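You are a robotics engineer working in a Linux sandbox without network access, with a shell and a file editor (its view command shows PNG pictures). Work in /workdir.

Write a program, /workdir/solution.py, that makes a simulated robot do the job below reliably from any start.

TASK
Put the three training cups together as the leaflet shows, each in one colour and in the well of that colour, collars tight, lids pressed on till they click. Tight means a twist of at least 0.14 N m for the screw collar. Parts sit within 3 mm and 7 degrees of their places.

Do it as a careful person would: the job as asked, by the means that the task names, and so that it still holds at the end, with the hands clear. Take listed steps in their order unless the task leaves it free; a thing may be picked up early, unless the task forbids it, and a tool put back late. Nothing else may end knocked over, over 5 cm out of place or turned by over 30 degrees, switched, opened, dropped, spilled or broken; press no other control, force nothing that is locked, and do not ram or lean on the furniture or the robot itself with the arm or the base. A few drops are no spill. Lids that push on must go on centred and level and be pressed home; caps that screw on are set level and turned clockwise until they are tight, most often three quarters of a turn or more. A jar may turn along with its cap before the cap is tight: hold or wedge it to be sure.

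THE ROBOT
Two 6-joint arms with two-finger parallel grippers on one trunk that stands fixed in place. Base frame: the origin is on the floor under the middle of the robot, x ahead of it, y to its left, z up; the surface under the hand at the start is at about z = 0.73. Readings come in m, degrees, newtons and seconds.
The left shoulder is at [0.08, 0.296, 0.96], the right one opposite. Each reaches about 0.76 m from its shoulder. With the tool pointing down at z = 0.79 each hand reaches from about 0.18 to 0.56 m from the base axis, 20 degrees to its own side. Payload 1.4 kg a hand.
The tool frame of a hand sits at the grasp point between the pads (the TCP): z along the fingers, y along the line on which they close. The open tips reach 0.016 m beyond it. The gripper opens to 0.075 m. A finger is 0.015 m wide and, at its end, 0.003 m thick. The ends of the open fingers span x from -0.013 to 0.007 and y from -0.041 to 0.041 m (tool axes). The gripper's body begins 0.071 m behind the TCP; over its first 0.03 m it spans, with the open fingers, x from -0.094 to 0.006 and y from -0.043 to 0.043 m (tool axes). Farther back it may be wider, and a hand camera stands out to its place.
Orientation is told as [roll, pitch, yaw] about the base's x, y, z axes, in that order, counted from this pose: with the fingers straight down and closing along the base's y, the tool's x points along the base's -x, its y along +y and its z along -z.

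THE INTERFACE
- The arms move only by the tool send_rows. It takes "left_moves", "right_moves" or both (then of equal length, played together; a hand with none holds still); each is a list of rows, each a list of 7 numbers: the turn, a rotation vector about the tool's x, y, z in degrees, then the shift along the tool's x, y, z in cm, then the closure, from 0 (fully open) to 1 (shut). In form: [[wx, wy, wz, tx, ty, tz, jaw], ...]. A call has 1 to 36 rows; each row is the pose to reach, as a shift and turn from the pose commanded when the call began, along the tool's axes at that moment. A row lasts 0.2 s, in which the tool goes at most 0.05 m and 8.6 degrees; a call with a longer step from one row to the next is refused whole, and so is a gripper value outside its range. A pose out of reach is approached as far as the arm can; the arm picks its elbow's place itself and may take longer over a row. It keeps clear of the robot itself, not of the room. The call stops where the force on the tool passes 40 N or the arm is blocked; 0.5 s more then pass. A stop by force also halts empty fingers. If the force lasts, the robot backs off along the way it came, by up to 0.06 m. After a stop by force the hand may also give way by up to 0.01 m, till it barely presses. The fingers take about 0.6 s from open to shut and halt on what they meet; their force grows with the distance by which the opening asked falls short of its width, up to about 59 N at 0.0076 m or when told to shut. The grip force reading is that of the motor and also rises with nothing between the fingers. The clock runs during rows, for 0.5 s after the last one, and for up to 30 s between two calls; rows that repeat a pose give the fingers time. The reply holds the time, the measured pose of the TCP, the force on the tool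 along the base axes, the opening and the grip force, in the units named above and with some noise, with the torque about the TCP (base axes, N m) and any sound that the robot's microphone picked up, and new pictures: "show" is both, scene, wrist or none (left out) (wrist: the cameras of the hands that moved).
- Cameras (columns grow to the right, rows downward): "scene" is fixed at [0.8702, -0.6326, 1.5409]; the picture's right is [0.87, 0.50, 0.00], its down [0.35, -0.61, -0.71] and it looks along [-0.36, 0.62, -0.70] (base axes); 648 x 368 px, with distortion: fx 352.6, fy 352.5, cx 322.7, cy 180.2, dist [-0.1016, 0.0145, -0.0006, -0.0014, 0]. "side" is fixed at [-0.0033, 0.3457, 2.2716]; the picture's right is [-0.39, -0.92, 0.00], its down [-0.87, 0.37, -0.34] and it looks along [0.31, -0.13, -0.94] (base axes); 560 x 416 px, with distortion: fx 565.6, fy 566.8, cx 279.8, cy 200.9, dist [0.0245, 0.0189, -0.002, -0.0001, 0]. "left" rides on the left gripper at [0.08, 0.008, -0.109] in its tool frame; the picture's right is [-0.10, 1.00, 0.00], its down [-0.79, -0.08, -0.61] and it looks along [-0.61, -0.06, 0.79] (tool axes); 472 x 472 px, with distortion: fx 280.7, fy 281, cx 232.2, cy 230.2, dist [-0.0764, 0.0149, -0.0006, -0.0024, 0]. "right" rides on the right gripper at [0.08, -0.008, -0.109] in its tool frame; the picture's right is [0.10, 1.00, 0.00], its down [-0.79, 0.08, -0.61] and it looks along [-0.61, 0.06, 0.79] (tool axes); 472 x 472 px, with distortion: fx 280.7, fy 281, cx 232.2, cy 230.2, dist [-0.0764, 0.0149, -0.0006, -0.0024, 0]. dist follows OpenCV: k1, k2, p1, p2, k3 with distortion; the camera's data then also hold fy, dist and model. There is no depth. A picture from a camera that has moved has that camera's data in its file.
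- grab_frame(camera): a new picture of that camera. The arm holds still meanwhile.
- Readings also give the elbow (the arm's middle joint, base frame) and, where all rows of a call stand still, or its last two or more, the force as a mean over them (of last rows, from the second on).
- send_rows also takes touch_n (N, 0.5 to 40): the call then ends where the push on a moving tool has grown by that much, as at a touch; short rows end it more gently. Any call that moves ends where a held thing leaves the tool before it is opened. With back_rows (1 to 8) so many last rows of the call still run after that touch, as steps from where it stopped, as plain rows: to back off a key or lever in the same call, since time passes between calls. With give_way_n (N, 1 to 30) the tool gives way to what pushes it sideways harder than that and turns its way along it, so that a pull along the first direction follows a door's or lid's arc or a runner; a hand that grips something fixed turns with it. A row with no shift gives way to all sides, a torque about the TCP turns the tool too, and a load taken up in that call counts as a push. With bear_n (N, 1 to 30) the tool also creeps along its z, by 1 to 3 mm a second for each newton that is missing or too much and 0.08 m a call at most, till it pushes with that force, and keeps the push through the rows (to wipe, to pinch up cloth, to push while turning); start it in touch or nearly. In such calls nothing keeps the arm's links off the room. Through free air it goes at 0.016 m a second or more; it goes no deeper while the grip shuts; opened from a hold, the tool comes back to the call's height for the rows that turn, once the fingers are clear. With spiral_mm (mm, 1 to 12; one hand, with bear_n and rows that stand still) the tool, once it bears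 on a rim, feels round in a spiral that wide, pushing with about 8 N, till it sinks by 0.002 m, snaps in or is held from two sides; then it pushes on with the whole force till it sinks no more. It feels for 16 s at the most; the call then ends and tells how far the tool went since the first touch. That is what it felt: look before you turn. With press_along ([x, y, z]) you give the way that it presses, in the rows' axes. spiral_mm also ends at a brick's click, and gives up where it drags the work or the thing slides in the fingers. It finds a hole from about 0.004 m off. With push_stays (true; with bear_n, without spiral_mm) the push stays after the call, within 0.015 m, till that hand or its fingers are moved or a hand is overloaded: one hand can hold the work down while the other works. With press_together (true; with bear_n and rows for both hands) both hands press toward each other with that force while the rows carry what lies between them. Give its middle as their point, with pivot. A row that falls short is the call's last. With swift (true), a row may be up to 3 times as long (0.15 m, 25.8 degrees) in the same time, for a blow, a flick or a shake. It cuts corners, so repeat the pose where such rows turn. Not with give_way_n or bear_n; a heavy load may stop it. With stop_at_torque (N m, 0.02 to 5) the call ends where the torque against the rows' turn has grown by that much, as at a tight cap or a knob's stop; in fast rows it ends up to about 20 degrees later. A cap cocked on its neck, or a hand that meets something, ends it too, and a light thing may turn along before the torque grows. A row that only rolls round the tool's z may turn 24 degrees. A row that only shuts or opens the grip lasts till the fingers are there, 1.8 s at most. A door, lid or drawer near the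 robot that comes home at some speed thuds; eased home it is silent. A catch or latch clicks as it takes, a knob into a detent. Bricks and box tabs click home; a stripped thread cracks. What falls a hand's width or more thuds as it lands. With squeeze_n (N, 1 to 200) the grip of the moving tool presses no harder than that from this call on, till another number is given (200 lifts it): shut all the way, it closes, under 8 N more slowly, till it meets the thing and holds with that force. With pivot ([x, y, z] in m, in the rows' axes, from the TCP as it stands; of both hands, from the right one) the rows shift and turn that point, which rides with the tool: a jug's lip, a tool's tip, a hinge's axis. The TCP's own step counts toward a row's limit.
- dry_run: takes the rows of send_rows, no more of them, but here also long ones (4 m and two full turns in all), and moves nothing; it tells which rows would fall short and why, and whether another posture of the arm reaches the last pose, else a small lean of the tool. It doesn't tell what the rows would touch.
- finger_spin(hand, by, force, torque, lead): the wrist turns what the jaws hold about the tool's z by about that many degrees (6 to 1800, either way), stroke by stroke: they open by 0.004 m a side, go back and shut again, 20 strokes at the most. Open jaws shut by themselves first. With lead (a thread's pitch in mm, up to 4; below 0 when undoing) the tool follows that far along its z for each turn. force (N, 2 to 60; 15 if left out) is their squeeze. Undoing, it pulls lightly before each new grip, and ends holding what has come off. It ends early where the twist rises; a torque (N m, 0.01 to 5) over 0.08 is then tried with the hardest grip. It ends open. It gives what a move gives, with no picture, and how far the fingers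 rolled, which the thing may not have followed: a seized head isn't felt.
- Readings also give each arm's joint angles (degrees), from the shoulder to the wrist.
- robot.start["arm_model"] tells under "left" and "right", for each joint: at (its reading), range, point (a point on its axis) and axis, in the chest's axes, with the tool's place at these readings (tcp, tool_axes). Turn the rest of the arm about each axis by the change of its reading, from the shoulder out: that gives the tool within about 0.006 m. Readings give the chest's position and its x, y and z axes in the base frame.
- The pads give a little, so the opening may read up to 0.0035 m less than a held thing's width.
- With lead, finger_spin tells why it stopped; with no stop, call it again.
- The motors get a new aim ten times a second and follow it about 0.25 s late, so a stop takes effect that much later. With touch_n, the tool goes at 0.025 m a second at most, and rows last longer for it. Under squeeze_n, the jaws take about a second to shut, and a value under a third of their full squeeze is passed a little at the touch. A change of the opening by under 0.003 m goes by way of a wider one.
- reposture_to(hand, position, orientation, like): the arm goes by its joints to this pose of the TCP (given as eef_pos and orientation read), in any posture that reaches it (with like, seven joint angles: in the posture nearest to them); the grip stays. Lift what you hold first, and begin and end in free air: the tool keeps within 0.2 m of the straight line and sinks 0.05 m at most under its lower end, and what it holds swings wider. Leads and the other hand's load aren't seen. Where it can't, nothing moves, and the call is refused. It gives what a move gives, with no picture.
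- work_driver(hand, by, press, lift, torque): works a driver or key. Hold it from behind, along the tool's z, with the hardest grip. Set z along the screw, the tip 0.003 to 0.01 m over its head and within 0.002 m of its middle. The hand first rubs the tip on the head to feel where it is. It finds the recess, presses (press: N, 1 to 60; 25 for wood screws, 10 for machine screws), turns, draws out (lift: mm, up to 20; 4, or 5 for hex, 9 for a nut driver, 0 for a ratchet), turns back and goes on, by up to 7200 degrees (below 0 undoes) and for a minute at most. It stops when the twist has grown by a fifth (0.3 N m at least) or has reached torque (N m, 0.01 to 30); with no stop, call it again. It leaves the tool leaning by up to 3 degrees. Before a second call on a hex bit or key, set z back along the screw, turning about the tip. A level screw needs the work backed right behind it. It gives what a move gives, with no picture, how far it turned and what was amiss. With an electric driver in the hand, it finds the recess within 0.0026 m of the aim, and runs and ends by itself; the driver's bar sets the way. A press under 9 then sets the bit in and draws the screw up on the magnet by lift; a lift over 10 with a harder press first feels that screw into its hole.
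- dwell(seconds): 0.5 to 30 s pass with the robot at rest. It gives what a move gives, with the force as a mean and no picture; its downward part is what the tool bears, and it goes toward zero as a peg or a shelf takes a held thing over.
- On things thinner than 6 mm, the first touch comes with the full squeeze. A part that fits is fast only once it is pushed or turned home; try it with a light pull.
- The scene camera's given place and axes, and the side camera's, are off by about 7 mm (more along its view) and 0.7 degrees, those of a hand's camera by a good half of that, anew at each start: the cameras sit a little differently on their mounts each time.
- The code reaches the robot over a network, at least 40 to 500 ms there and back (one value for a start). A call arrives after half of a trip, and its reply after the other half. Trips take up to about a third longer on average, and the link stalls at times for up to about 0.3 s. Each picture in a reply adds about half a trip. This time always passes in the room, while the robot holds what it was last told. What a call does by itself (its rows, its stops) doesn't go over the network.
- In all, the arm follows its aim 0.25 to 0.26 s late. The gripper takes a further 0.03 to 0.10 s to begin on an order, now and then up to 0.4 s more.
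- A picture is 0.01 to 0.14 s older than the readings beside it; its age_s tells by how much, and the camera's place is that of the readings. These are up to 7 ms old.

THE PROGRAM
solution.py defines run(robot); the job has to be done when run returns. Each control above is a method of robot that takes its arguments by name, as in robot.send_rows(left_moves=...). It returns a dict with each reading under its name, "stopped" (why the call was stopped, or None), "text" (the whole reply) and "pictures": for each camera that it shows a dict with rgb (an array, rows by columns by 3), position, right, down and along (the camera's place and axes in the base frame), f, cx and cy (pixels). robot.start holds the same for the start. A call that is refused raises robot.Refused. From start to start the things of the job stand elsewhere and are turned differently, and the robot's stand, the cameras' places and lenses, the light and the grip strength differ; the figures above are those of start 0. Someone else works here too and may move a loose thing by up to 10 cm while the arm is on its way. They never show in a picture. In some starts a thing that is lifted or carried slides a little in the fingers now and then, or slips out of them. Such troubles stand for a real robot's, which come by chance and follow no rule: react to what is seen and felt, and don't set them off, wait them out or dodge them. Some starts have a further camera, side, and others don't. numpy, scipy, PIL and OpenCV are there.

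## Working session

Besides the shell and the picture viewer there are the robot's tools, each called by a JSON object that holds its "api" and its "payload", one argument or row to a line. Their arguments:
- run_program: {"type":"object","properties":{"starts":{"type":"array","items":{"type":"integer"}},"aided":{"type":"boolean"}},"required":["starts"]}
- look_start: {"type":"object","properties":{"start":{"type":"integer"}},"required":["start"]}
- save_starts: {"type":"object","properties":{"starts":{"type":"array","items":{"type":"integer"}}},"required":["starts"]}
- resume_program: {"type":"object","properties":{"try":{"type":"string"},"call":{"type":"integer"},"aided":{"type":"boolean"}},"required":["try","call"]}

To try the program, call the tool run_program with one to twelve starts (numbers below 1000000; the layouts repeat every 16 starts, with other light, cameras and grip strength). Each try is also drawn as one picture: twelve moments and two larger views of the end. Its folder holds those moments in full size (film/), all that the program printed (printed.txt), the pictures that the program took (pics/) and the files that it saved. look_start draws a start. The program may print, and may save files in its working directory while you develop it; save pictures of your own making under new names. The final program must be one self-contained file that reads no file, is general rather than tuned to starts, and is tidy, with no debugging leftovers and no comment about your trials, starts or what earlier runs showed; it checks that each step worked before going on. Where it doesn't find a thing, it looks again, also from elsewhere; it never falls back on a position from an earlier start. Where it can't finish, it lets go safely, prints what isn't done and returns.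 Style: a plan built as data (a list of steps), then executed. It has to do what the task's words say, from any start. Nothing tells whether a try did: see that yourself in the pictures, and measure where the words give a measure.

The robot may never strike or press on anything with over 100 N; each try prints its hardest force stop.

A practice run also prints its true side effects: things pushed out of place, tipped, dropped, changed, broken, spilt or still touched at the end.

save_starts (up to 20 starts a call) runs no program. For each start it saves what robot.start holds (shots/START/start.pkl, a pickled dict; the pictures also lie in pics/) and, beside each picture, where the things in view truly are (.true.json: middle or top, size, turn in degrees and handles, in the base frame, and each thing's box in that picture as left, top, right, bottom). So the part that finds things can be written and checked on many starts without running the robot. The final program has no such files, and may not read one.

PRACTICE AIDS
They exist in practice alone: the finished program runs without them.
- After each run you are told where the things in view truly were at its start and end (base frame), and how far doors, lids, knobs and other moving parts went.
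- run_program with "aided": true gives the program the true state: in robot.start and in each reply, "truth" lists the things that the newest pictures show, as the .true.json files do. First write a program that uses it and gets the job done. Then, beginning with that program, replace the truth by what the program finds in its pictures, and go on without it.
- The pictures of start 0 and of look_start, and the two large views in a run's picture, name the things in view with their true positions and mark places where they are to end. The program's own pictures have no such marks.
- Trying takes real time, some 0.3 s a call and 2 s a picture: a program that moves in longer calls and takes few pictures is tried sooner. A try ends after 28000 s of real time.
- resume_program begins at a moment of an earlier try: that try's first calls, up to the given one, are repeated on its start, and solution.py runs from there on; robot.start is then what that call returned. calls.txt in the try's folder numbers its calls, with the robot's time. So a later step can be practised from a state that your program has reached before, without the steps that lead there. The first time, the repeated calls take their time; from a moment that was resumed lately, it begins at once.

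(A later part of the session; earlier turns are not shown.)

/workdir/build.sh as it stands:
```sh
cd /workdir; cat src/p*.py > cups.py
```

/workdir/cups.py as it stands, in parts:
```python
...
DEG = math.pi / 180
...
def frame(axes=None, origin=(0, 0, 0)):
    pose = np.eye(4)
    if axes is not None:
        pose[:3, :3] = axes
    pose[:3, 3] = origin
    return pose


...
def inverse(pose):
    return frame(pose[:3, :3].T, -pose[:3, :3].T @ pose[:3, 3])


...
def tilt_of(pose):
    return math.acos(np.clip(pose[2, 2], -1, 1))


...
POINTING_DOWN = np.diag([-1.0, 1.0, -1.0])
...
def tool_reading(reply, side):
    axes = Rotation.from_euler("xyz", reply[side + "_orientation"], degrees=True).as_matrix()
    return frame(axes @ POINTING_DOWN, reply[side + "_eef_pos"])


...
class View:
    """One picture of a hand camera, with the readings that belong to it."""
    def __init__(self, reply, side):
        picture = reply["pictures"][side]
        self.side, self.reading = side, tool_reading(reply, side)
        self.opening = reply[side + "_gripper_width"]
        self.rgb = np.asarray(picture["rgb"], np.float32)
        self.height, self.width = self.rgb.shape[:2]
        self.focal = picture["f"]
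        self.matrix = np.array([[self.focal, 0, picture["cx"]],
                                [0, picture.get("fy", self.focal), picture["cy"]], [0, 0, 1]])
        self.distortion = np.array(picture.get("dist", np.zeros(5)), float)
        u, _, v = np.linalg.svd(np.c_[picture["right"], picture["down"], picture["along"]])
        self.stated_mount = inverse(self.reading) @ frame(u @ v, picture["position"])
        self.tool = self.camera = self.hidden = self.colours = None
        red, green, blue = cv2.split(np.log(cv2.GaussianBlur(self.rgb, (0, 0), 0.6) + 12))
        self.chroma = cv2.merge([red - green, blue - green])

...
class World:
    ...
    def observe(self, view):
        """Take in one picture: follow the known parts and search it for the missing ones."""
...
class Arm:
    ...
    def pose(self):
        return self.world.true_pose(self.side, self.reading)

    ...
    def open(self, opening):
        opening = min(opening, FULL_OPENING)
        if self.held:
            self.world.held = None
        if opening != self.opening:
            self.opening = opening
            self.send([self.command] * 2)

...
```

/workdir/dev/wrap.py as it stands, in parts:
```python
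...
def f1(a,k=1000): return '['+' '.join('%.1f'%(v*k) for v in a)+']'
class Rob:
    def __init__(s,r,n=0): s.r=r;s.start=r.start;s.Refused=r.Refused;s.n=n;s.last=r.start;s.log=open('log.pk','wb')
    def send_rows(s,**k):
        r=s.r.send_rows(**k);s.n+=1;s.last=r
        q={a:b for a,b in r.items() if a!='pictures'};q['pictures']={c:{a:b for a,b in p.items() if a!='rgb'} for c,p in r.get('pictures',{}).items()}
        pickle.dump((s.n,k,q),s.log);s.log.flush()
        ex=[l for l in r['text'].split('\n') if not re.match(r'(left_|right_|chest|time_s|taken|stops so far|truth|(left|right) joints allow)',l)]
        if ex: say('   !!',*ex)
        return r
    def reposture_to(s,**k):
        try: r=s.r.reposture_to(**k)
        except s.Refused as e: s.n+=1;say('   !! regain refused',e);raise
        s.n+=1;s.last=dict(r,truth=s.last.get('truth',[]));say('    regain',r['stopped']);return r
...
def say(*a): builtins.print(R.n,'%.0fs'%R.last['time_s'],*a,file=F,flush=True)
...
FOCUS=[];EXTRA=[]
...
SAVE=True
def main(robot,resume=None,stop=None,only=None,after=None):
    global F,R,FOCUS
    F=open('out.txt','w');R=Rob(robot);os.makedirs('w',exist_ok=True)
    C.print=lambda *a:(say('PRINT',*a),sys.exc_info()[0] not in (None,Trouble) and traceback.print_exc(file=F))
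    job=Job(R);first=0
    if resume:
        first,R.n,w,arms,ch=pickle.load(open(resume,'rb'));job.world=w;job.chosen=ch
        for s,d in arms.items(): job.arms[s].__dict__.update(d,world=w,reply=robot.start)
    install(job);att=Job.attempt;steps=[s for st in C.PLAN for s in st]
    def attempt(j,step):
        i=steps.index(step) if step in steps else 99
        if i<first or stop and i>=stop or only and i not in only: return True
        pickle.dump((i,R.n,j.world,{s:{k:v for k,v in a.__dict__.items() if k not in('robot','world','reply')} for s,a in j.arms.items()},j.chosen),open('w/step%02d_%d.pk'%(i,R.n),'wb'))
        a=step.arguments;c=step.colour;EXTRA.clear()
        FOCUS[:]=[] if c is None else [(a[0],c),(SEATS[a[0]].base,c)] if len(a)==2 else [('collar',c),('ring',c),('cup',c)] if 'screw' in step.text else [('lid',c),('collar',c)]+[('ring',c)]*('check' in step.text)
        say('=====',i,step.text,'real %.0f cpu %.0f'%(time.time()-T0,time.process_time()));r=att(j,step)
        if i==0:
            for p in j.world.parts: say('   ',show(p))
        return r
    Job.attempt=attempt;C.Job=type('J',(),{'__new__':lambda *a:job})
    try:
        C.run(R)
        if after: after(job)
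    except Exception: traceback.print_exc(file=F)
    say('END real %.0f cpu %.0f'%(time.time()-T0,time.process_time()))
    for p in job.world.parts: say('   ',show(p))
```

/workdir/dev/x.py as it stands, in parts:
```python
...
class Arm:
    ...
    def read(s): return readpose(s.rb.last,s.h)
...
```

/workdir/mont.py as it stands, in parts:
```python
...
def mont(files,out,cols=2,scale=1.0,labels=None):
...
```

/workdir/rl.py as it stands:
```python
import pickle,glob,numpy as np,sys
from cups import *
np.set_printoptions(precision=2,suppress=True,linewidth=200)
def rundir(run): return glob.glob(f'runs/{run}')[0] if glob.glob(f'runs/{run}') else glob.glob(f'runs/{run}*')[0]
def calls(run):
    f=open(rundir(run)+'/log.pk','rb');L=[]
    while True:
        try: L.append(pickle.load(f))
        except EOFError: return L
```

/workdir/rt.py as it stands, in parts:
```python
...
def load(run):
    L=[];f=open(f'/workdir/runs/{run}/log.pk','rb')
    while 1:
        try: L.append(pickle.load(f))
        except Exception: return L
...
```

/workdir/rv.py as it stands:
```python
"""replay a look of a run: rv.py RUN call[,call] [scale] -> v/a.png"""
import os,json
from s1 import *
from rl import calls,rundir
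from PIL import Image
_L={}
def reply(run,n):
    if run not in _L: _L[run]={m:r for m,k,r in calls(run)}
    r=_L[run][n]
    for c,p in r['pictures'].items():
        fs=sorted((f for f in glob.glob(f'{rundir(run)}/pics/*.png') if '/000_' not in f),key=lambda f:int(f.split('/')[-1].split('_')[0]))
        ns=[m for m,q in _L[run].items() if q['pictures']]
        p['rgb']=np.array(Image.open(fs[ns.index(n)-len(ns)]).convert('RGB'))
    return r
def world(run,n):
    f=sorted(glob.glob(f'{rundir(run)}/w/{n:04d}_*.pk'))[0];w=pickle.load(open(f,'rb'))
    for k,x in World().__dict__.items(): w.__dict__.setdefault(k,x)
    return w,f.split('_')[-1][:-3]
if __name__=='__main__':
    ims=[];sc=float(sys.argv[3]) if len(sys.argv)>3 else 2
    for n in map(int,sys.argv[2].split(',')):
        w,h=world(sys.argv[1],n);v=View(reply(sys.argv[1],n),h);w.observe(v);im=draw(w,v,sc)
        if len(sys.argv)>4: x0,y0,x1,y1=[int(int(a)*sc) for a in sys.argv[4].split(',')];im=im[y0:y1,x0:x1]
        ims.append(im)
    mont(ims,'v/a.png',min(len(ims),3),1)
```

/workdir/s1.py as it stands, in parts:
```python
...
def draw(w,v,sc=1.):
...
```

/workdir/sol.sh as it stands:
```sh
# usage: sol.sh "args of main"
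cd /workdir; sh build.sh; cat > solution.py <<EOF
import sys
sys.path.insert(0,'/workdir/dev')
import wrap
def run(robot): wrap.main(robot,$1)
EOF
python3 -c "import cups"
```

View /workdir/v/a.png

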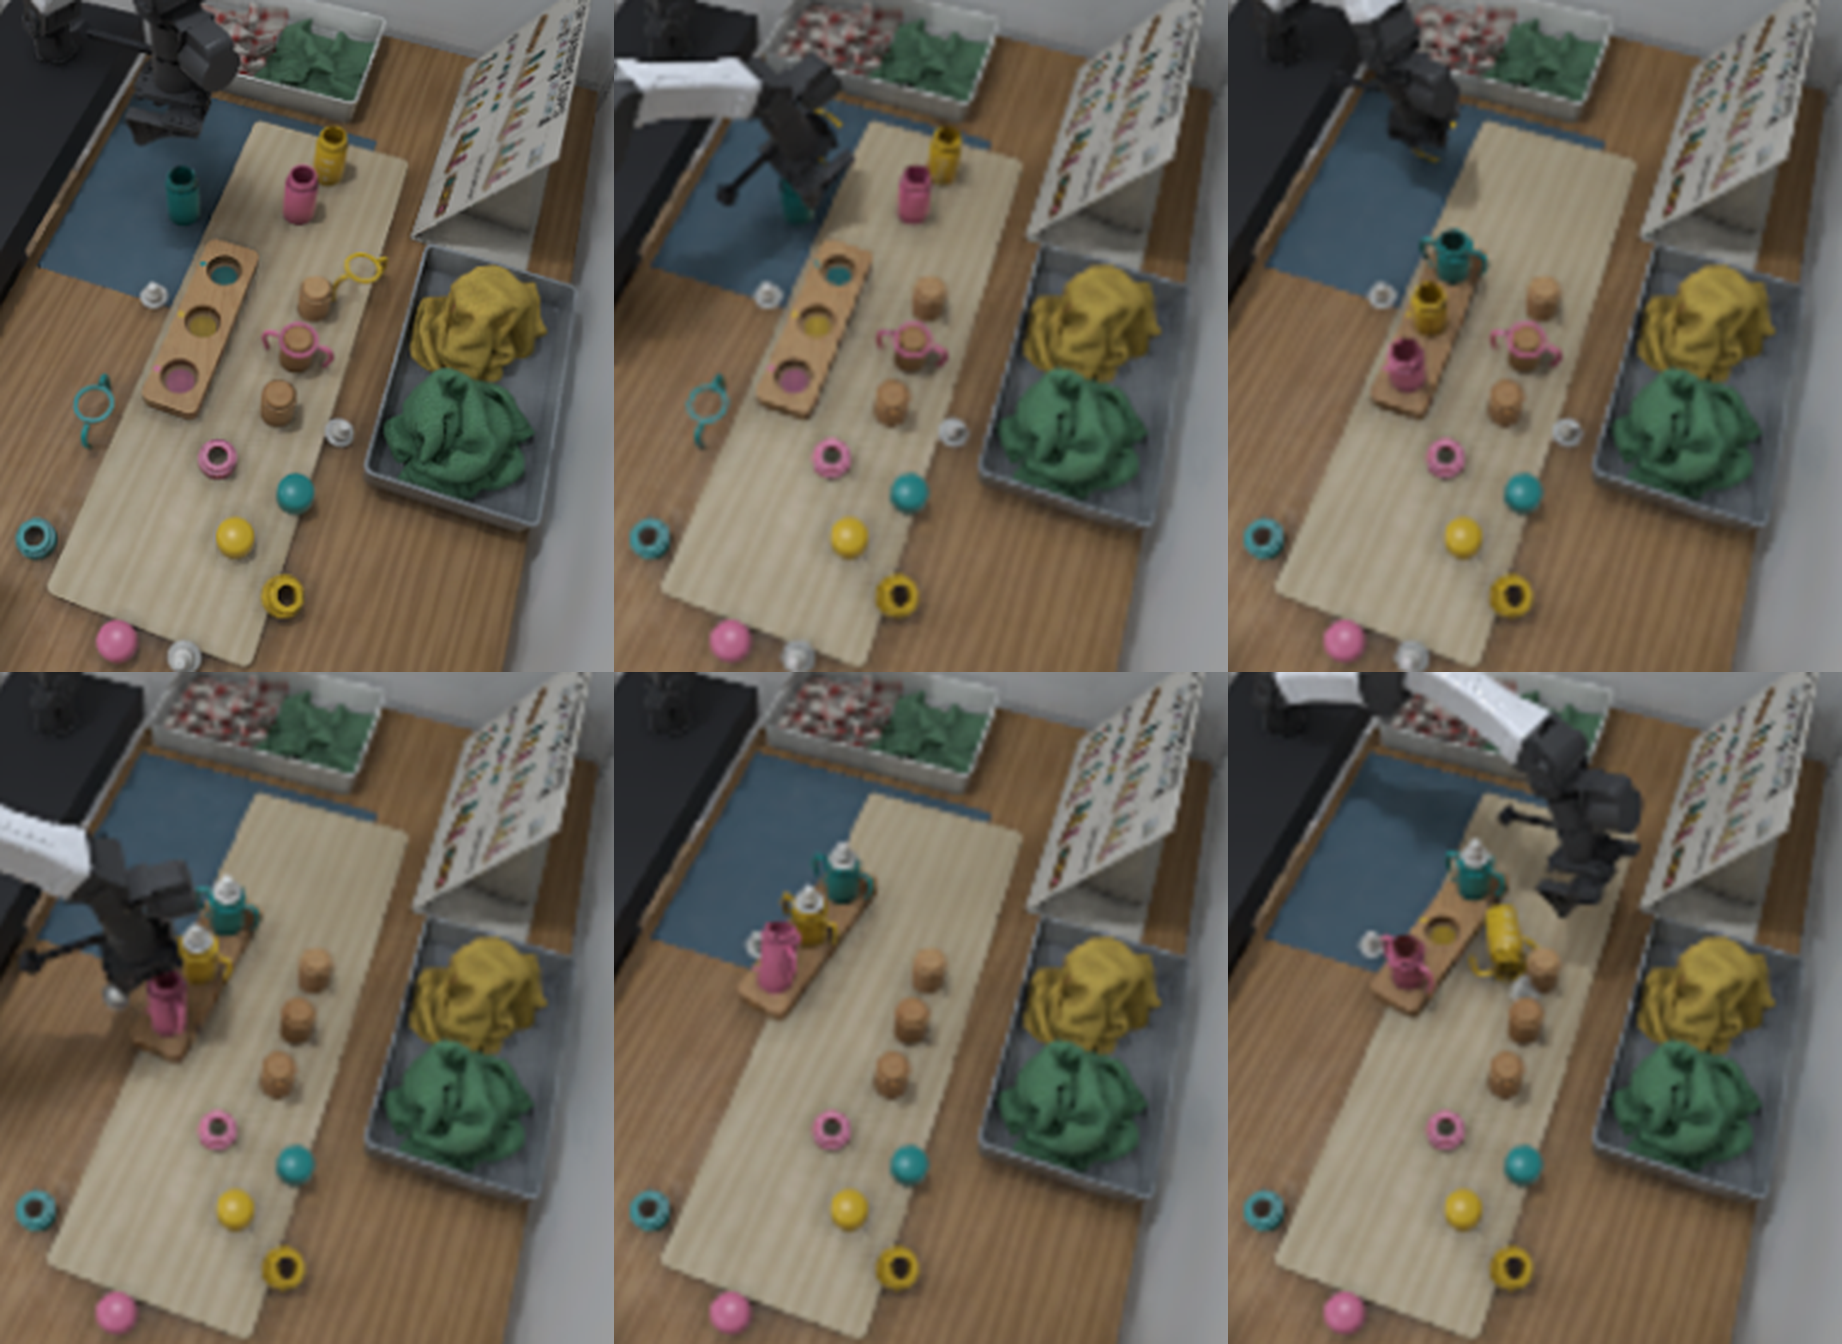

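```bash
cd /workdir; ls runs/031_start70/pics | sed -n 9,20p; f=$(ls runs/031_start70/pics/*.json | sed -n 6p); cat $f | head -c 900; awk '$2>600 && $2<1000' runs/031_start70/calls.txt | awk '{printf "%s:%d:%s ",$1,$2,substr($4,1,2)}'; cat mont.py
```

```text
004_left.json
004_left.png
006_left.json
006_left.png
009_left.json
009_left.png
011_left.json
011_left.png
014_left.json
014_left.png
018_right.json
018_right.png
{"position": [0.45, 0.1843, 1.0013], "right": [0.3863, 0.9219, 0.0287], "down": [0.4592, -0.2191, 0.8609], "along": [0.8, -0.3194, -0.5079], "f": 280.7, "cx": 232.2, "cy": 230.2, "fy": 281.0, "dist": [-0.0764, 0.0149, -0.0006, -0.0024, 0], "model": "radial", "age_s": 0.033}211:602:se 212:604:se 213:605:se 214:611:se 215:612:se 216:615:se 217:616:se 218:625:se 219:626:se 220:628:se 221:630:se 222:631:se 223:633:se 224:638:se 225:639:se 226:644:se 227:646:se 228:649:se 229:651:se 230:654:se 231:655:se 232:661:se 233:662:se 234:666:se 235:667:se 236:676:se 237:678:se 238:682:se 239:683:se 240:691:se 241:694:se 242:697:se 243:698:se 244:702:se 245:703:se 246:707:se 247:708:se 248:712:se 249:713:se 250:719:se 251:720:se 252:724:se 253:729:se 254:730:se 255:731:se 256:737:se 257:743:se 258:744:se 259:748:se 260:749:se 261:752:se 262:753:se 263:757:se 264:761:se 265:762:se 266:766:se 267:767:se 268:770:se 269:771:se 270:774:se 271:775:se 272:779:se 273:784:se 274:785:se 275:789:se 276:790:se 277:793:se 278:794:se 279:801:se 280:802:se 281:806:se 282:811:se 283:812:se 284:818:se 285:825:se 286:826:se 287:829:se 288:830:se 289:834:se 290:835:se 291:838:se 292:843:se 293:844:se 294:847:se 295:848:se 296:852:se 297:853:se 298:856:se 299:857:se 300:860:se 301:866:se 302:867:se 303:870:se 304:871:se 305:876:se 306:877:se 307:882:se 308:883:se 309:887:se 310:891:se 311:892:se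 312:898:se 313:904:se 314:905:se 315:909:se 316:910:se 317:914:se 318:915:se 319:919:se 320:923:se 321:924:se 322:928:se 323:929:se 324:932:se 325:933:se 326:936:se 327:937:se 328:940:se 329:942:se 330:951:se 331:952:se 332:953:se 333:956:se 334:958:se 335:960:se 336:961:se 337:964:se 338:967:se 339:969:se 340:970:se 341:973:se 342:974:se 343:978:se 344:979:se 345:984:se 346:985:se 347:989:se 348:993:se 349:994:se import sys,cv2,numpy as np
def mont(files,out,cols=2,scale=1.0,labels=None):
    ims=[cv2.imread(f) if isinstance(f,str) else f for f in files]
    ims=[cv2.resize(i,None,fx=scale,fy=scale,interpolation=cv2.INTER_CUBIC) if scale!=1 else i.copy() for i in ims]
    h=max(i.shape[0] for i in ims);w=max(i.shape[1] for i in ims)
    rows=(len(ims)+cols-1)//cols
    M=np.zeros((rows*h,cols*w,3),np.uint8)
    for k,i in enumerate(ims):
        if labels: cv2.putText(i,str(labels[k]),(4,16),0,0.55,(0,0,0),3);cv2.putText(i,str(labels[k]),(4,16),0,0.55,(0,255,255),1)
        M[k//cols*h:k//cols*h+i.shape[0],k%cols*w:k%cols*w+i.shape[1]]=i
    cv2.imwrite(out,M)
if __name__=='__main__':
    mont(sys.argv[4:],sys.argv[1],int(sys.argv[2]),float(sys.argv[3]),labels=[f.split('/')[-1][:-4] for f in sys.argv[4:]])
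```

```bash
cd /workdir; cat > pp.py <<'EOF'
"""pp.py RUN from to [step] [cols] [scale]: wrist pictures of a plain run"""
import sys,glob,cv2
from mont import mont
run,a,b=sys.argv[1],int(sys.argv[2]),int(sys.argv[3]);st=int(sys.argv[4]) if len(sys.argv)>4 else 1
cols=int(sys.argv[5]) if len(sys.argv)>5 else 6;sc=float(sys.argv[6]) if len(sys.argv)>6 else .65
num=lambda f:int(f.split('/')[-1].split('_')[0])
fs=[f for f in sorted(glob.glob(f'runs/{run}/pics/*.png'),key=num) if a<=num(f)<=b][::st]
print(len(fs));mont([cv2.imread(f)[:360] for f in fs],'v/a.png',cols,sc,[f.split('/')[-1][:-4] for f in fs])
EOF
ls runs/031_start70/pics/*.png | sed 's/.*\///' | sort -n | tail -2; python3 pp.py 031_start70 235 345
```

```text
3196_left.png
3198_left.png
39
```

View /workdir/v/a.png

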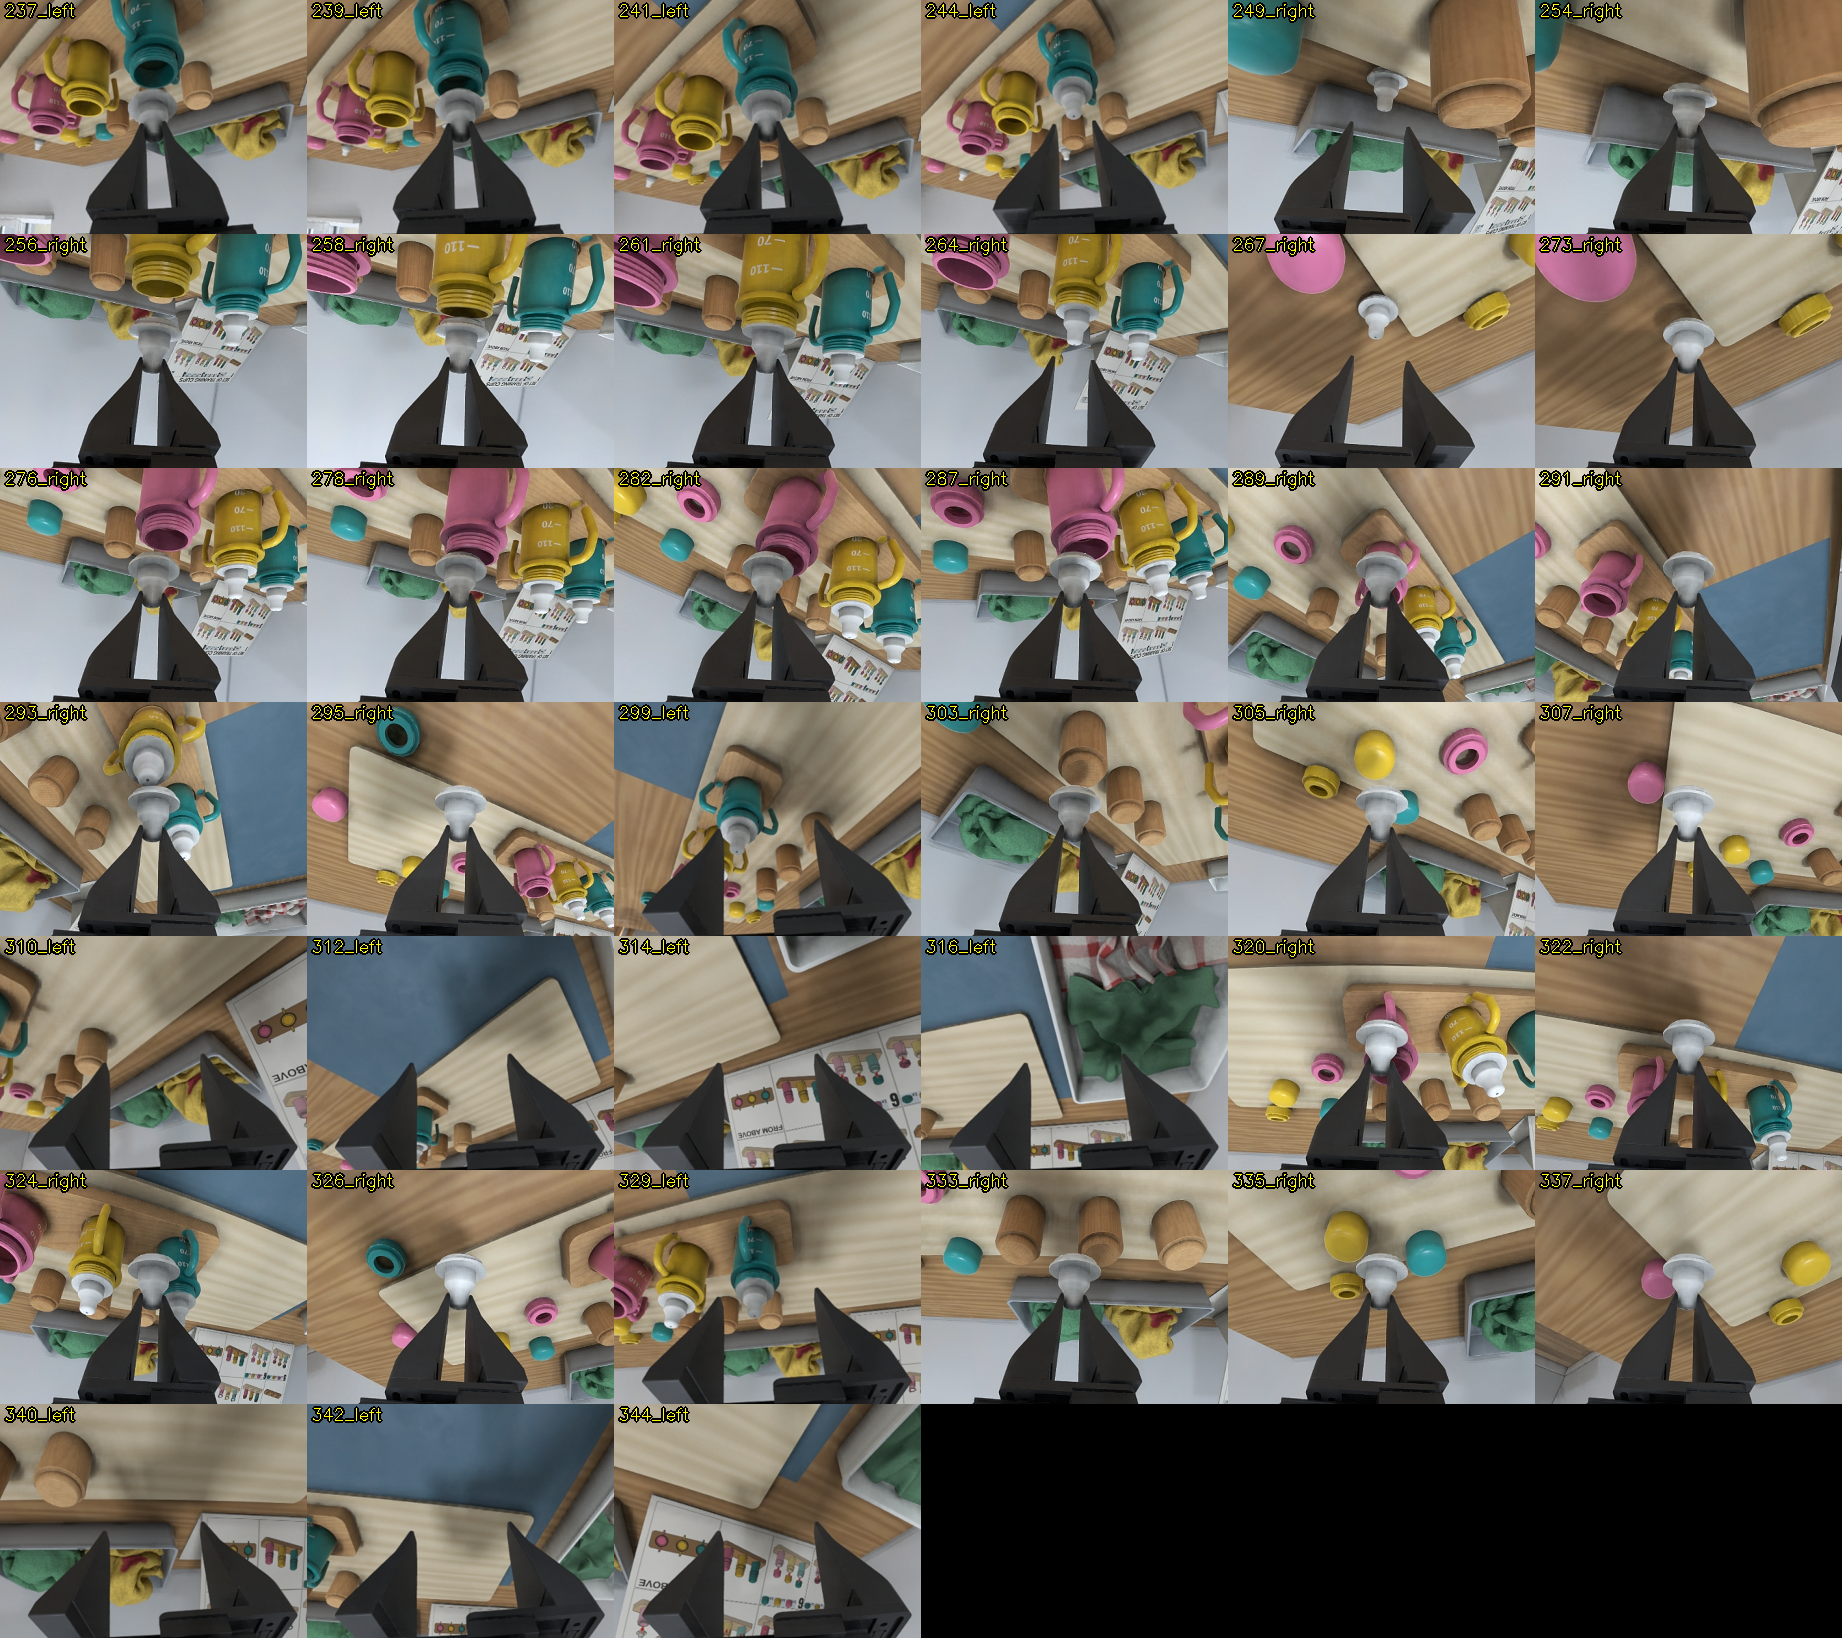

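```bash
cd /workdir; python3 - <<'EOF'
s=open('dev/wrap.py').read()
s=s.replace("r=s.r.send_rows(**k);s.n+=1;s.last=r\n","if s.n>CAP: raise Cap()\n        r=s.r.send_rows(**k);s.n+=1;s.last=r\n")
s=s.replace("class Rob:","CAP=1150\nclass Cap(BaseException): pass\nclass Rob:")
s=s.replace("except Exception: traceback.print_exc(file=F)\n    say('END","except (Exception,Cap): traceback.print_exc(file=F)\n    say('END")
s=s.replace("stops so far|truth|","stops so far|truth|head pan|")
s=s.replace("def main(robot,resume=None,stop=None,only=None,after=None):\n    global F,R,FOCUS\n","def main(robot,resume=None,stop=None,only=None,after=None,cap=1150):\n    global F,R,FOCUS,CAP\n    CAP=cap\n")
open('dev/wrap.py','w').write(s)
EOF
sh sol.sh "cap=420"; python3 pp.py 031_start71 200 900 6 8 .5
```

```text
29
```

{"api": "run_program", "payload": {
  "starts": [70],
  "aided": true
}}

```text
start 70: the program ran to its end; ended at 1193 s after 421 calls; force stops 0; side effects: cups yellow collar is still touched; picture: runs/032_start70/film.png
truly, at the start (base frame, m): training cup middle [0.347, 0.139, 0.779], turned -91.0 degrees; handle ring middle [0.363, -0.242, 0.759], turned 6.0 degrees; drinking spout middle [0.362, -0.028, 0.749], turned 1.0 degrees; training cup middle [0.549, 0.29, 0.79], turned -3.0 degrees; handle ring middle [0.653, 0.091, 0.764], turned -39.0 degrees; drinking spout middle [0.695, -0.151, 0.751], turned -147.0 degrees; training cup middle [0.526, 0.196, 0.79], turned -127.0 degrees; handle ring middle [0.6, -0.06, 0.771], turned -90.0 degrees; drinking spout middle [0.594, -0.509, 0.754], turned -76.0 degrees; screw collar middle [0.356, -0.431, 0.742], turned 110.0 degrees; cup lid middle [0.661, -0.261, 0.758], turned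 115.0 degrees; screw collar middle [0.687, -0.393, 0.75], turned 134.0 degrees; cup lid middle [0.605, -0.344, 0.758], turned -88.0 degrees; screw collar middle [0.546, -0.248, 0.753], turned -177.0 degrees; cup lid middle [0.509, -0.515, 0.747], turned 150.0 degrees; cup holder middle [0.455, -0.06, 0.754], turned -90.0 degrees
truly, at the end (base frame, m): training cup middle [0.456, 0.035, 0.797], turned -94.0 degrees; handle ring middle [0.456, 0.035, 0.802], turned 90.0 degrees; drinking spout middle [0.455, 0.035, 0.859], turned 10.0 degrees; training cup middle [0.454, -0.059, 0.797], turned -56.0 degrees; handle ring middle [0.454, -0.06, 0.803], turned -101.0 degrees; drinking spout middle [0.456, -0.155, 0.859], turned -148.0 degrees; training cup middle [0.456, -0.155, 0.797], turned -162.0 degrees; handle ring middle [0.456, -0.156, 0.802], turned -91.0 degrees; drinking spout middle [0.454, -0.059, 0.859], turned -23.0 degrees; screw collar middle [0.456, 0.035, 0.845], turned 140.0 degrees; cup lid middle [0.661, -0.261, 0.758], turned 115.0 degrees; screw collar middle [0.454, -0.059, 0.847], turned -68.0 degrees; cup lid middle [0.605, -0.344, 0.758], turned -88.0 degrees; screw collar middle [0.546, -0.248, 0.753], turned -177.0 degrees; cup lid middle [0.509, -0.515, 0.747], turned 150.0 degrees; cup holder middle [0.455, -0.06, 0.754], turned -90.0 degrees
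```

View /workdir/v/a.png

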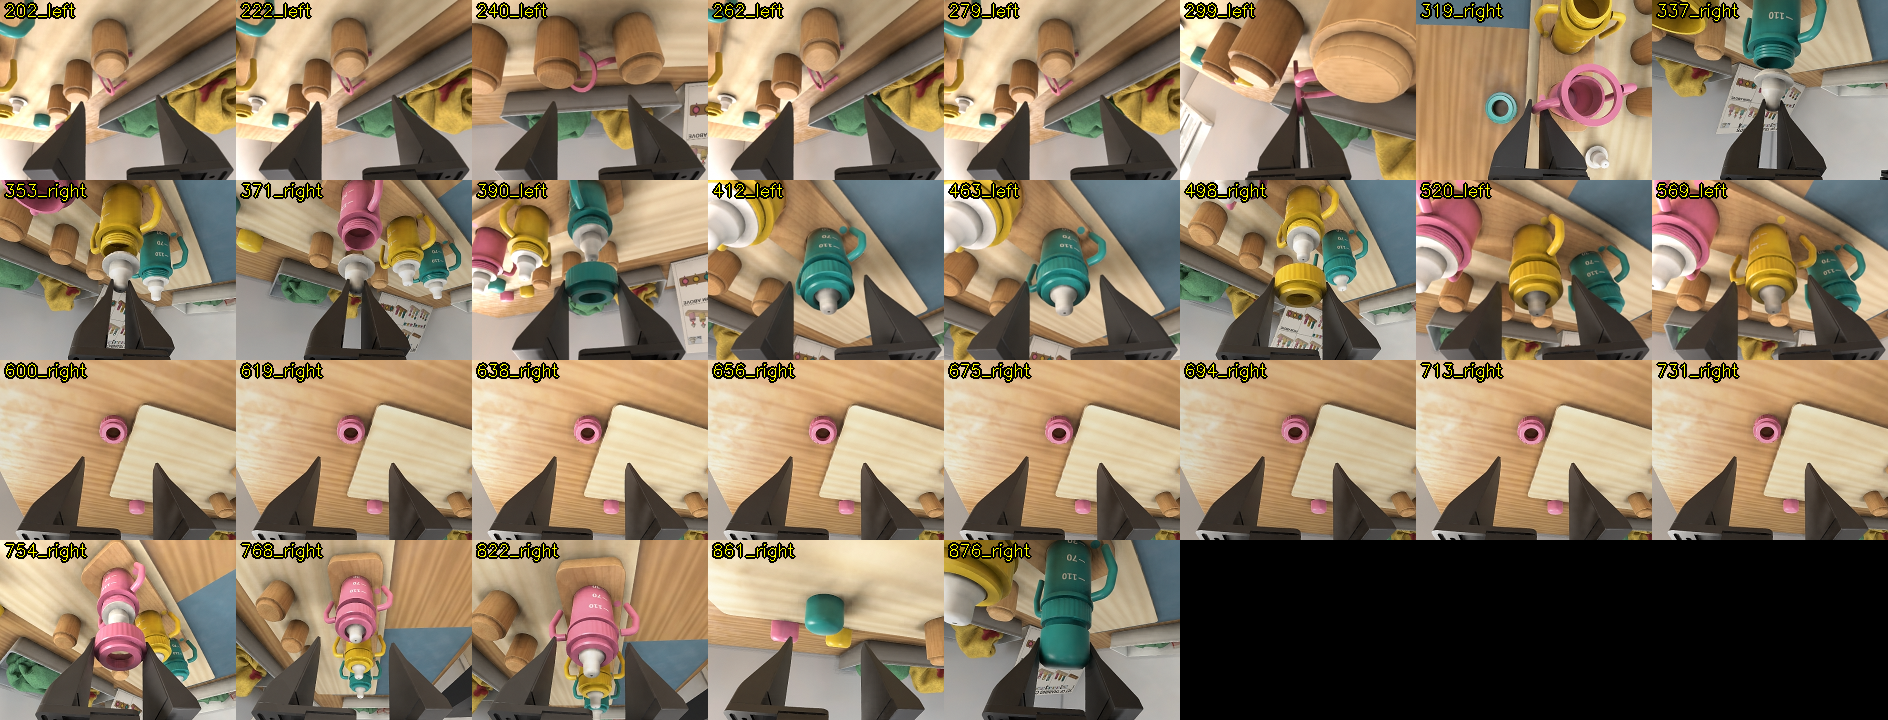

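```bash
cd /workdir; export OMP_NUM_THREADS=1; grep -n "pink cup \[" runs/032_start70/out.txt | grep look | sed 's/err\[[^]]*\] T[0-9.]* Y[-0-9.]*//g' | cut -c1-210 | head -50; python3 pp.py 031_start70 272 292 1 4 1
```

```text
104:82 236s   look l | pink cup [526.5 191.6 740.8] t0.4 h10 q0.71/170  | holder [451.7 -64.3 740.7] t0.1 h-1 UNSEEN 
108:87 250s   look l | pink cup [521.0 193.2 766.2] t1.0 h7 q0.75/142  | holder [451.6 -64.4 740.7] t0.1 h-1 UNSEEN grip [0.4 0.1 -1.3] [1.7 -0.1 2.4] w51.0
111:89 258s   look l ~pink lid | pink cup [454.1 -160.6 802.0] t12.5 h-30 q0.74/135  | holder [451.6 -64.5 740.7] t0.1 h-1 q0.72/46  grip [0.5 0.0 -1.5] [1.2 0.0 1.7] w51.0
113:91 263s   look l | pink cup [447.0 -159.6 775.9] t11.6 h-32 q0.59/135  | holder [451.6 -64.2 740.7] t0.1 h-1 q0.57/35  grip [0.7 0.0 -1.5] [1.3 -0.2 1.9] w51.0
115:93 268s   look l | pink cup [449.4 -160.7 777.6] t11.9 h-31 q0.65/133  | holder [451.6 -64.2 740.7] t0.1 h-1 q0.62/37  grip [0.8 0.0 -1.5] [1.3 -0.3 1.8] w51.0
117:95 272s   look l | pink cup [449.4 -160.3 777.2] t11.6 h-31 q0.65/132  | holder [451.6 -64.2 740.7] t0.1 h-1 q0.64/36  grip [0.9 0.0 -1.6] [1.3 -0.3 1.9] w51.0
120:98 285s   look l | pink cup [451.5 -159.8 748.4] t0.3 h-31 q0.73/99  | holder [451.6 -64.2 740.7] t0.1 h-1 UNSEEN  grip [1.1 -0.0 -2.0] [1.4 -0.1 1.9] w50.7
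122:101 291s   look l | pink cup [450.7 -158.6 748.0] t1.1 h-34 q0.76/130  | holder [451.8 -64.0 740.7] t0.1 h-1 UNSEEN 
195:174 508s   look r | pink ring [597.4 -66.5 797.1] t0.2 h89 q0.82/136  | pink cup [450.3 -159.8 748.0] t0.5 h-34 UNSEEN 
200:180 523s   look r | pink ring [594.8 -68.4 821.0] t1.0 h89 q0.83/154  | pink cup [450.4 -159.7 748.0] t0.5 h-34 UNSEEN  grip [-0.8 0.1 -0.4] [-0.5 0.1 -0.4] w56.2
203:182 529s   look r | pink ring [452.0 -155.1 876.0] t11.2 h89 q0.81/146  | pink cup [450.5 -159.8 748.0] t0.5 h-34 q0.73/100  grip [-0.6 0.1 -0.7] [-0.5 0.3 -0.6] w56.2
205:184 533s   look r | pink ring [449.9 -156.8 856.5] t11.9 h89 q0.83/123  | pink cup [450.5 -160.0 748.1] t0.5 h-34 q0.74/99  grip [-0.5 0.1 -0.9] [-0.5 0.3 -0.6] w56.2
208:187 545s   look r | pink ring [451.6 -161.0 828.6] t0.3 h89 q0.74/59  | pink cup [450.5 -160.0 748.1] t0.5 h-34 q0.78/95  grip [-0.5 0.1 -0.9] [-0.6 0.7 -0.8] w56.2
210:190 550s   look r | pink ring [451.5 -161.2 828.3] t0.9 h89 q0.77/77  | pink cup [450.8 -160.2 748.1] t0.5 h-34 q0.77/86 
252:231 668s   look r +spout | spout [689.2 -159.1 732.8] t7.8 h2 q0.88/134  | pink cup [451.5 -159.3 748.1] t0.6 h-34 UNSEEN 
255:234 675s   look r | spout [689.2 -158.2 732.4] t8.0 h2 q0.63/133  | pink cup [451.6 -159.3 748.0] t0.6 h-34 UNSEEN 
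259:239 688s   look r | spout [684.3 -158.8 755.7] t9.4 h3 q0.76/93  | pink cup [451.6 -159.3 748.0] t0.6 h-34 UNSEEN  grip [0.2 0.2 -1.0] [-1.1 0.8 -0.3] w14.3
262:241 694s   look r | spout [458.9 -157.2 877.9] t12.4 h-2 q0.52/95  | pink cup [451.3 -159.0 748.0] t0.6 h-34 q0.73/64  grip [-0.1 0.3 -0.1] [0.2 0.8 0.7] w14.3
264:243 699s   look r | spout [452.6 -158.2 856.6] t11.6 h-1 q0.72/96  | pink cup [451.2 -159.4 748.1] t0.6 h-34 q0.87/75  grip [-0.2 0.3 0.3] [0.5 0.9 0.9] w14.3
266:245 709s   look r | spout [452.6 -159.7 840.2] t0.1 h0 q0.81/66  | pink cup [451.2 -159.4 748.1] t0.6 h-34 q0.86/34  grip [-0.1 0.3 0.2] [-0.0 1.1 0.6] w14.3
268:248 714s   look r | spout [451.6 -159.9 840.3] t0.1 h-0 q0.91/103  | pink cup [450.7 -159.4 748.1] t0.5 h-34 q0.89/30 
7
```

View /workdir/v/a.png

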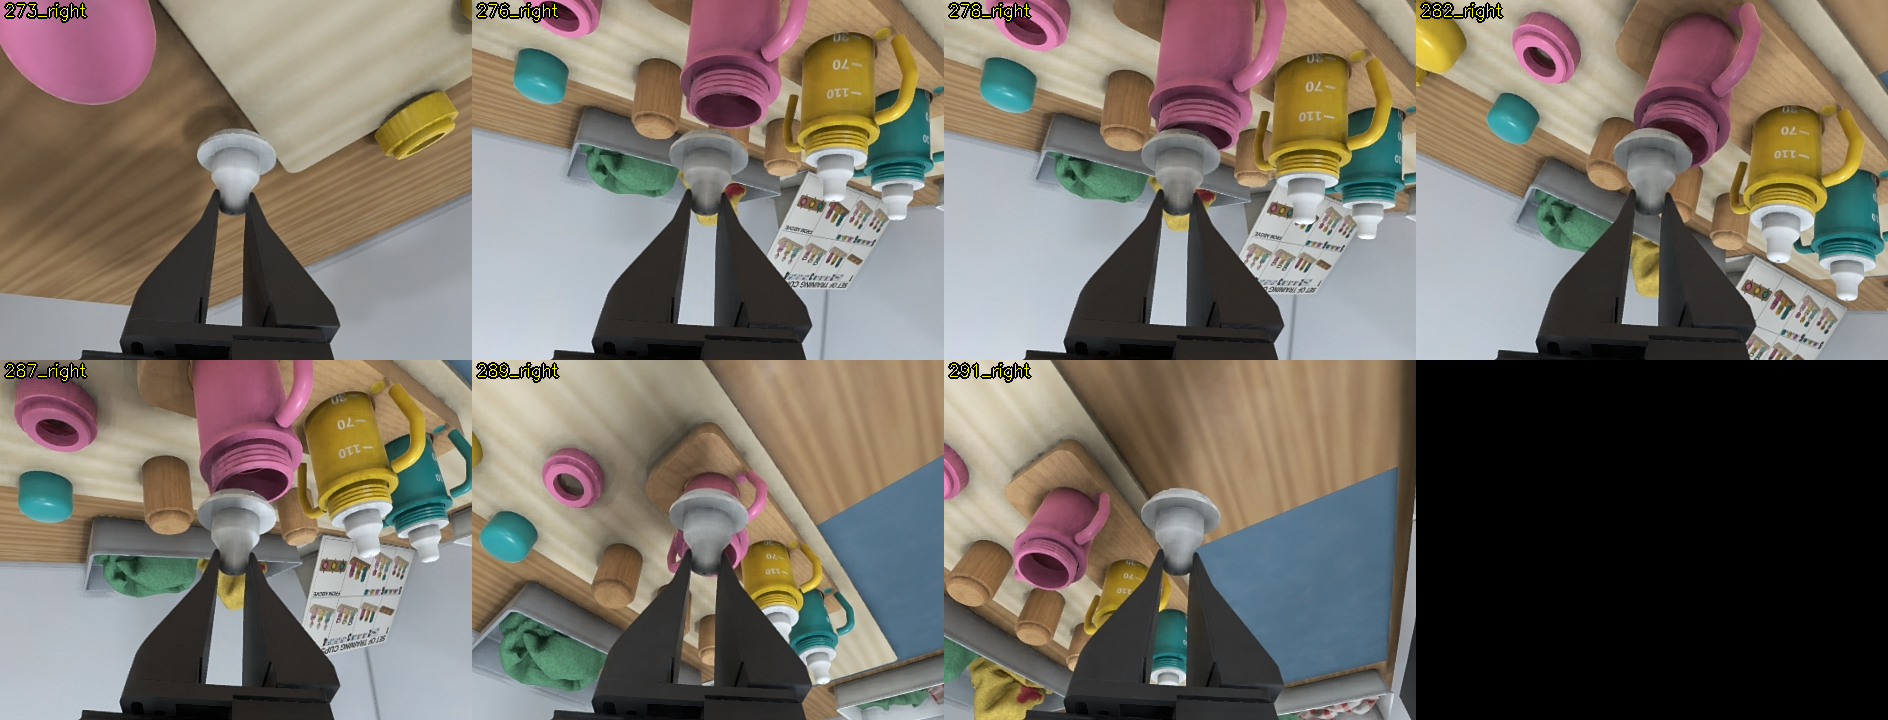

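```bash
cd /workdir; python3 pp.py 031_start70 160 236 1 6 .66
```

```text
21
```

View /workdir/v/a.png

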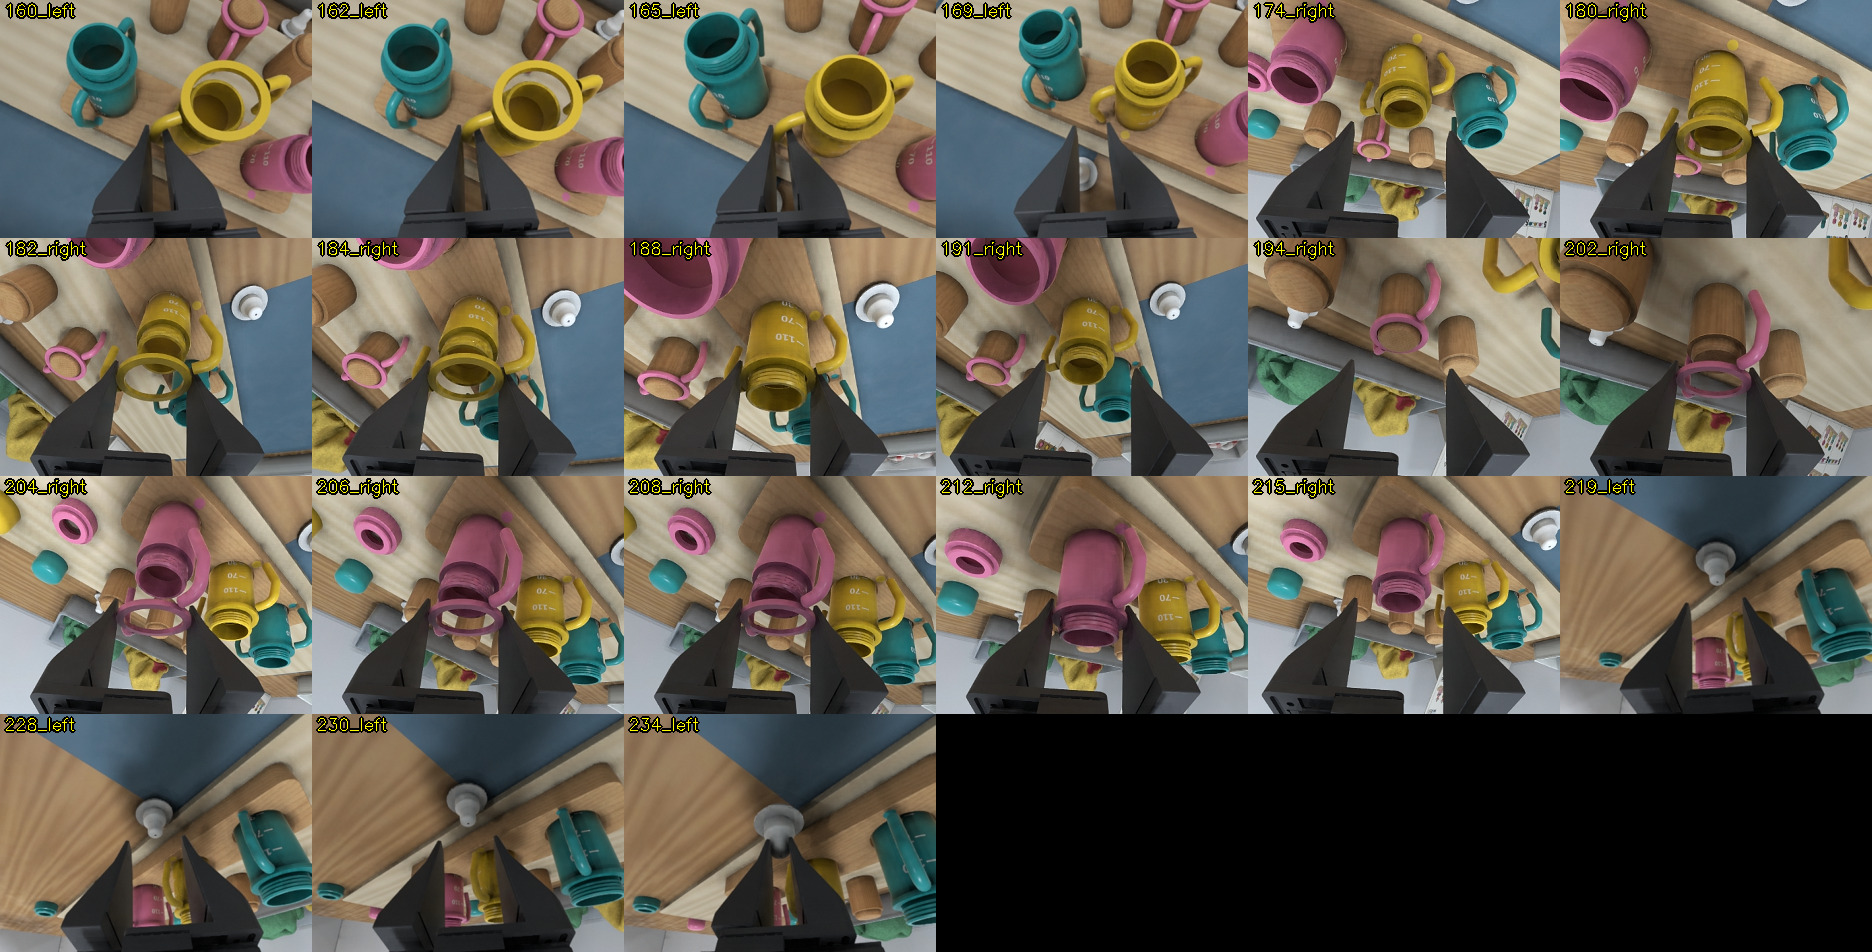

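```bash
cd /workdir; export OMP_NUM_THREADS=1; cat > pv.py <<'EOF'
"""views of a plain run"""
from rv import *
def pview(run,n,mount,opening=0.075):
    f=glob.glob(f'runs/{run}/pics/{n:03d}_*.png')[0];side=f.split('_')[-1][:-4]
    p=json.load(open(f[:-3]+'json'));p['rgb']=np.array(Image.open(f).convert('RGB'))
    u,_,v=np.linalg.svd(np.c_[p['right'],p['down'],p['along']]);T=frame(u@v,p['position'])@inverse(mount[side])
    r={'pictures':{side:p},side+'_gripper_width':opening,side+'_eef_pos':T[:3,3],side+'_orientation':Rotation.from_matrix(T[:3,:3]@POINTING_DOWN).as_euler('xyz',degrees=True)}
    return View(r,side)
def stated(run):
    out={}
    for m,k,r in calls(run):
        for s in r['pictures']:
            if s not in out: out[s]=View(reply(run,m),s).stated_mount
    return out
EOF
cat > s29.py <<'EOF'
from pv import *
M=stated('032_start70');ims=[]
for n,op in ((237,.014),(244,.03),(256,.014),(264,.03),(276,.014),(282,.014),(291,.014),(295,.014)):
    w,h=world('032_start70',231);v=pview('031_start70',n,M,op);w.observe(v)
    for p in w.parts:
        if p.fitted and p.kind in('cup','ring') : print(n,p,np.round(p.pose[:3,3]*1000,1),round(tilt_of(p.pose)/DEG,1),p.seen and round(p.seen.quality,2),p.misses)
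    ims.append(draw(w,v,1)[:360])
mont(ims,'v/a.png',4,1)
EOF
python3 s29.py | grep pink
```

```text
237 pink cup [ 451.9 -159.   748.1] 0.6 0.78 0
237 pink ring [ 452.9 -159.9  828.1] 0.2 0.84 0
244 pink cup [ 451.6 -159.4  748.1] 0.6 0.75 0
244 pink ring [ 452.6 -160.3  828.1] 0.2 0.78 0
256 pink cup [ 451.2 -158.9  748.1] 0.6 None 0
256 pink ring [ 452.1 -159.8  828.1] 0.2 None 0
264 pink cup [ 451.4 -159.1  748.1] 0.6 0.77 0
264 pink ring [ 452.4 -160.   828.1] 0.2 None 0
276 pink cup [ 451.4 -159.7  748.1] 0.6 0.71 0
276 pink ring [ 452.3 -160.2  828.4] 0.0 0.79 0
282 pink cup [ 451.2 -159.6  748.1] 0.5 0.59 0
282 pink ring [ 452.  -160.6  828. ] 0.3 0.67 0
291 pink cup [ 450.8 -158.9  748.1] 0.6 0.79 0
291 pink ring [ 451.8 -159.9  828. ] 0.2 0.77 0
295 pink cup [ 450.9 -159.1  748.1] 0.6 0.73 0
295 pink ring [ 451.8 -159.7  828.2] 0.2 0.77 0
```

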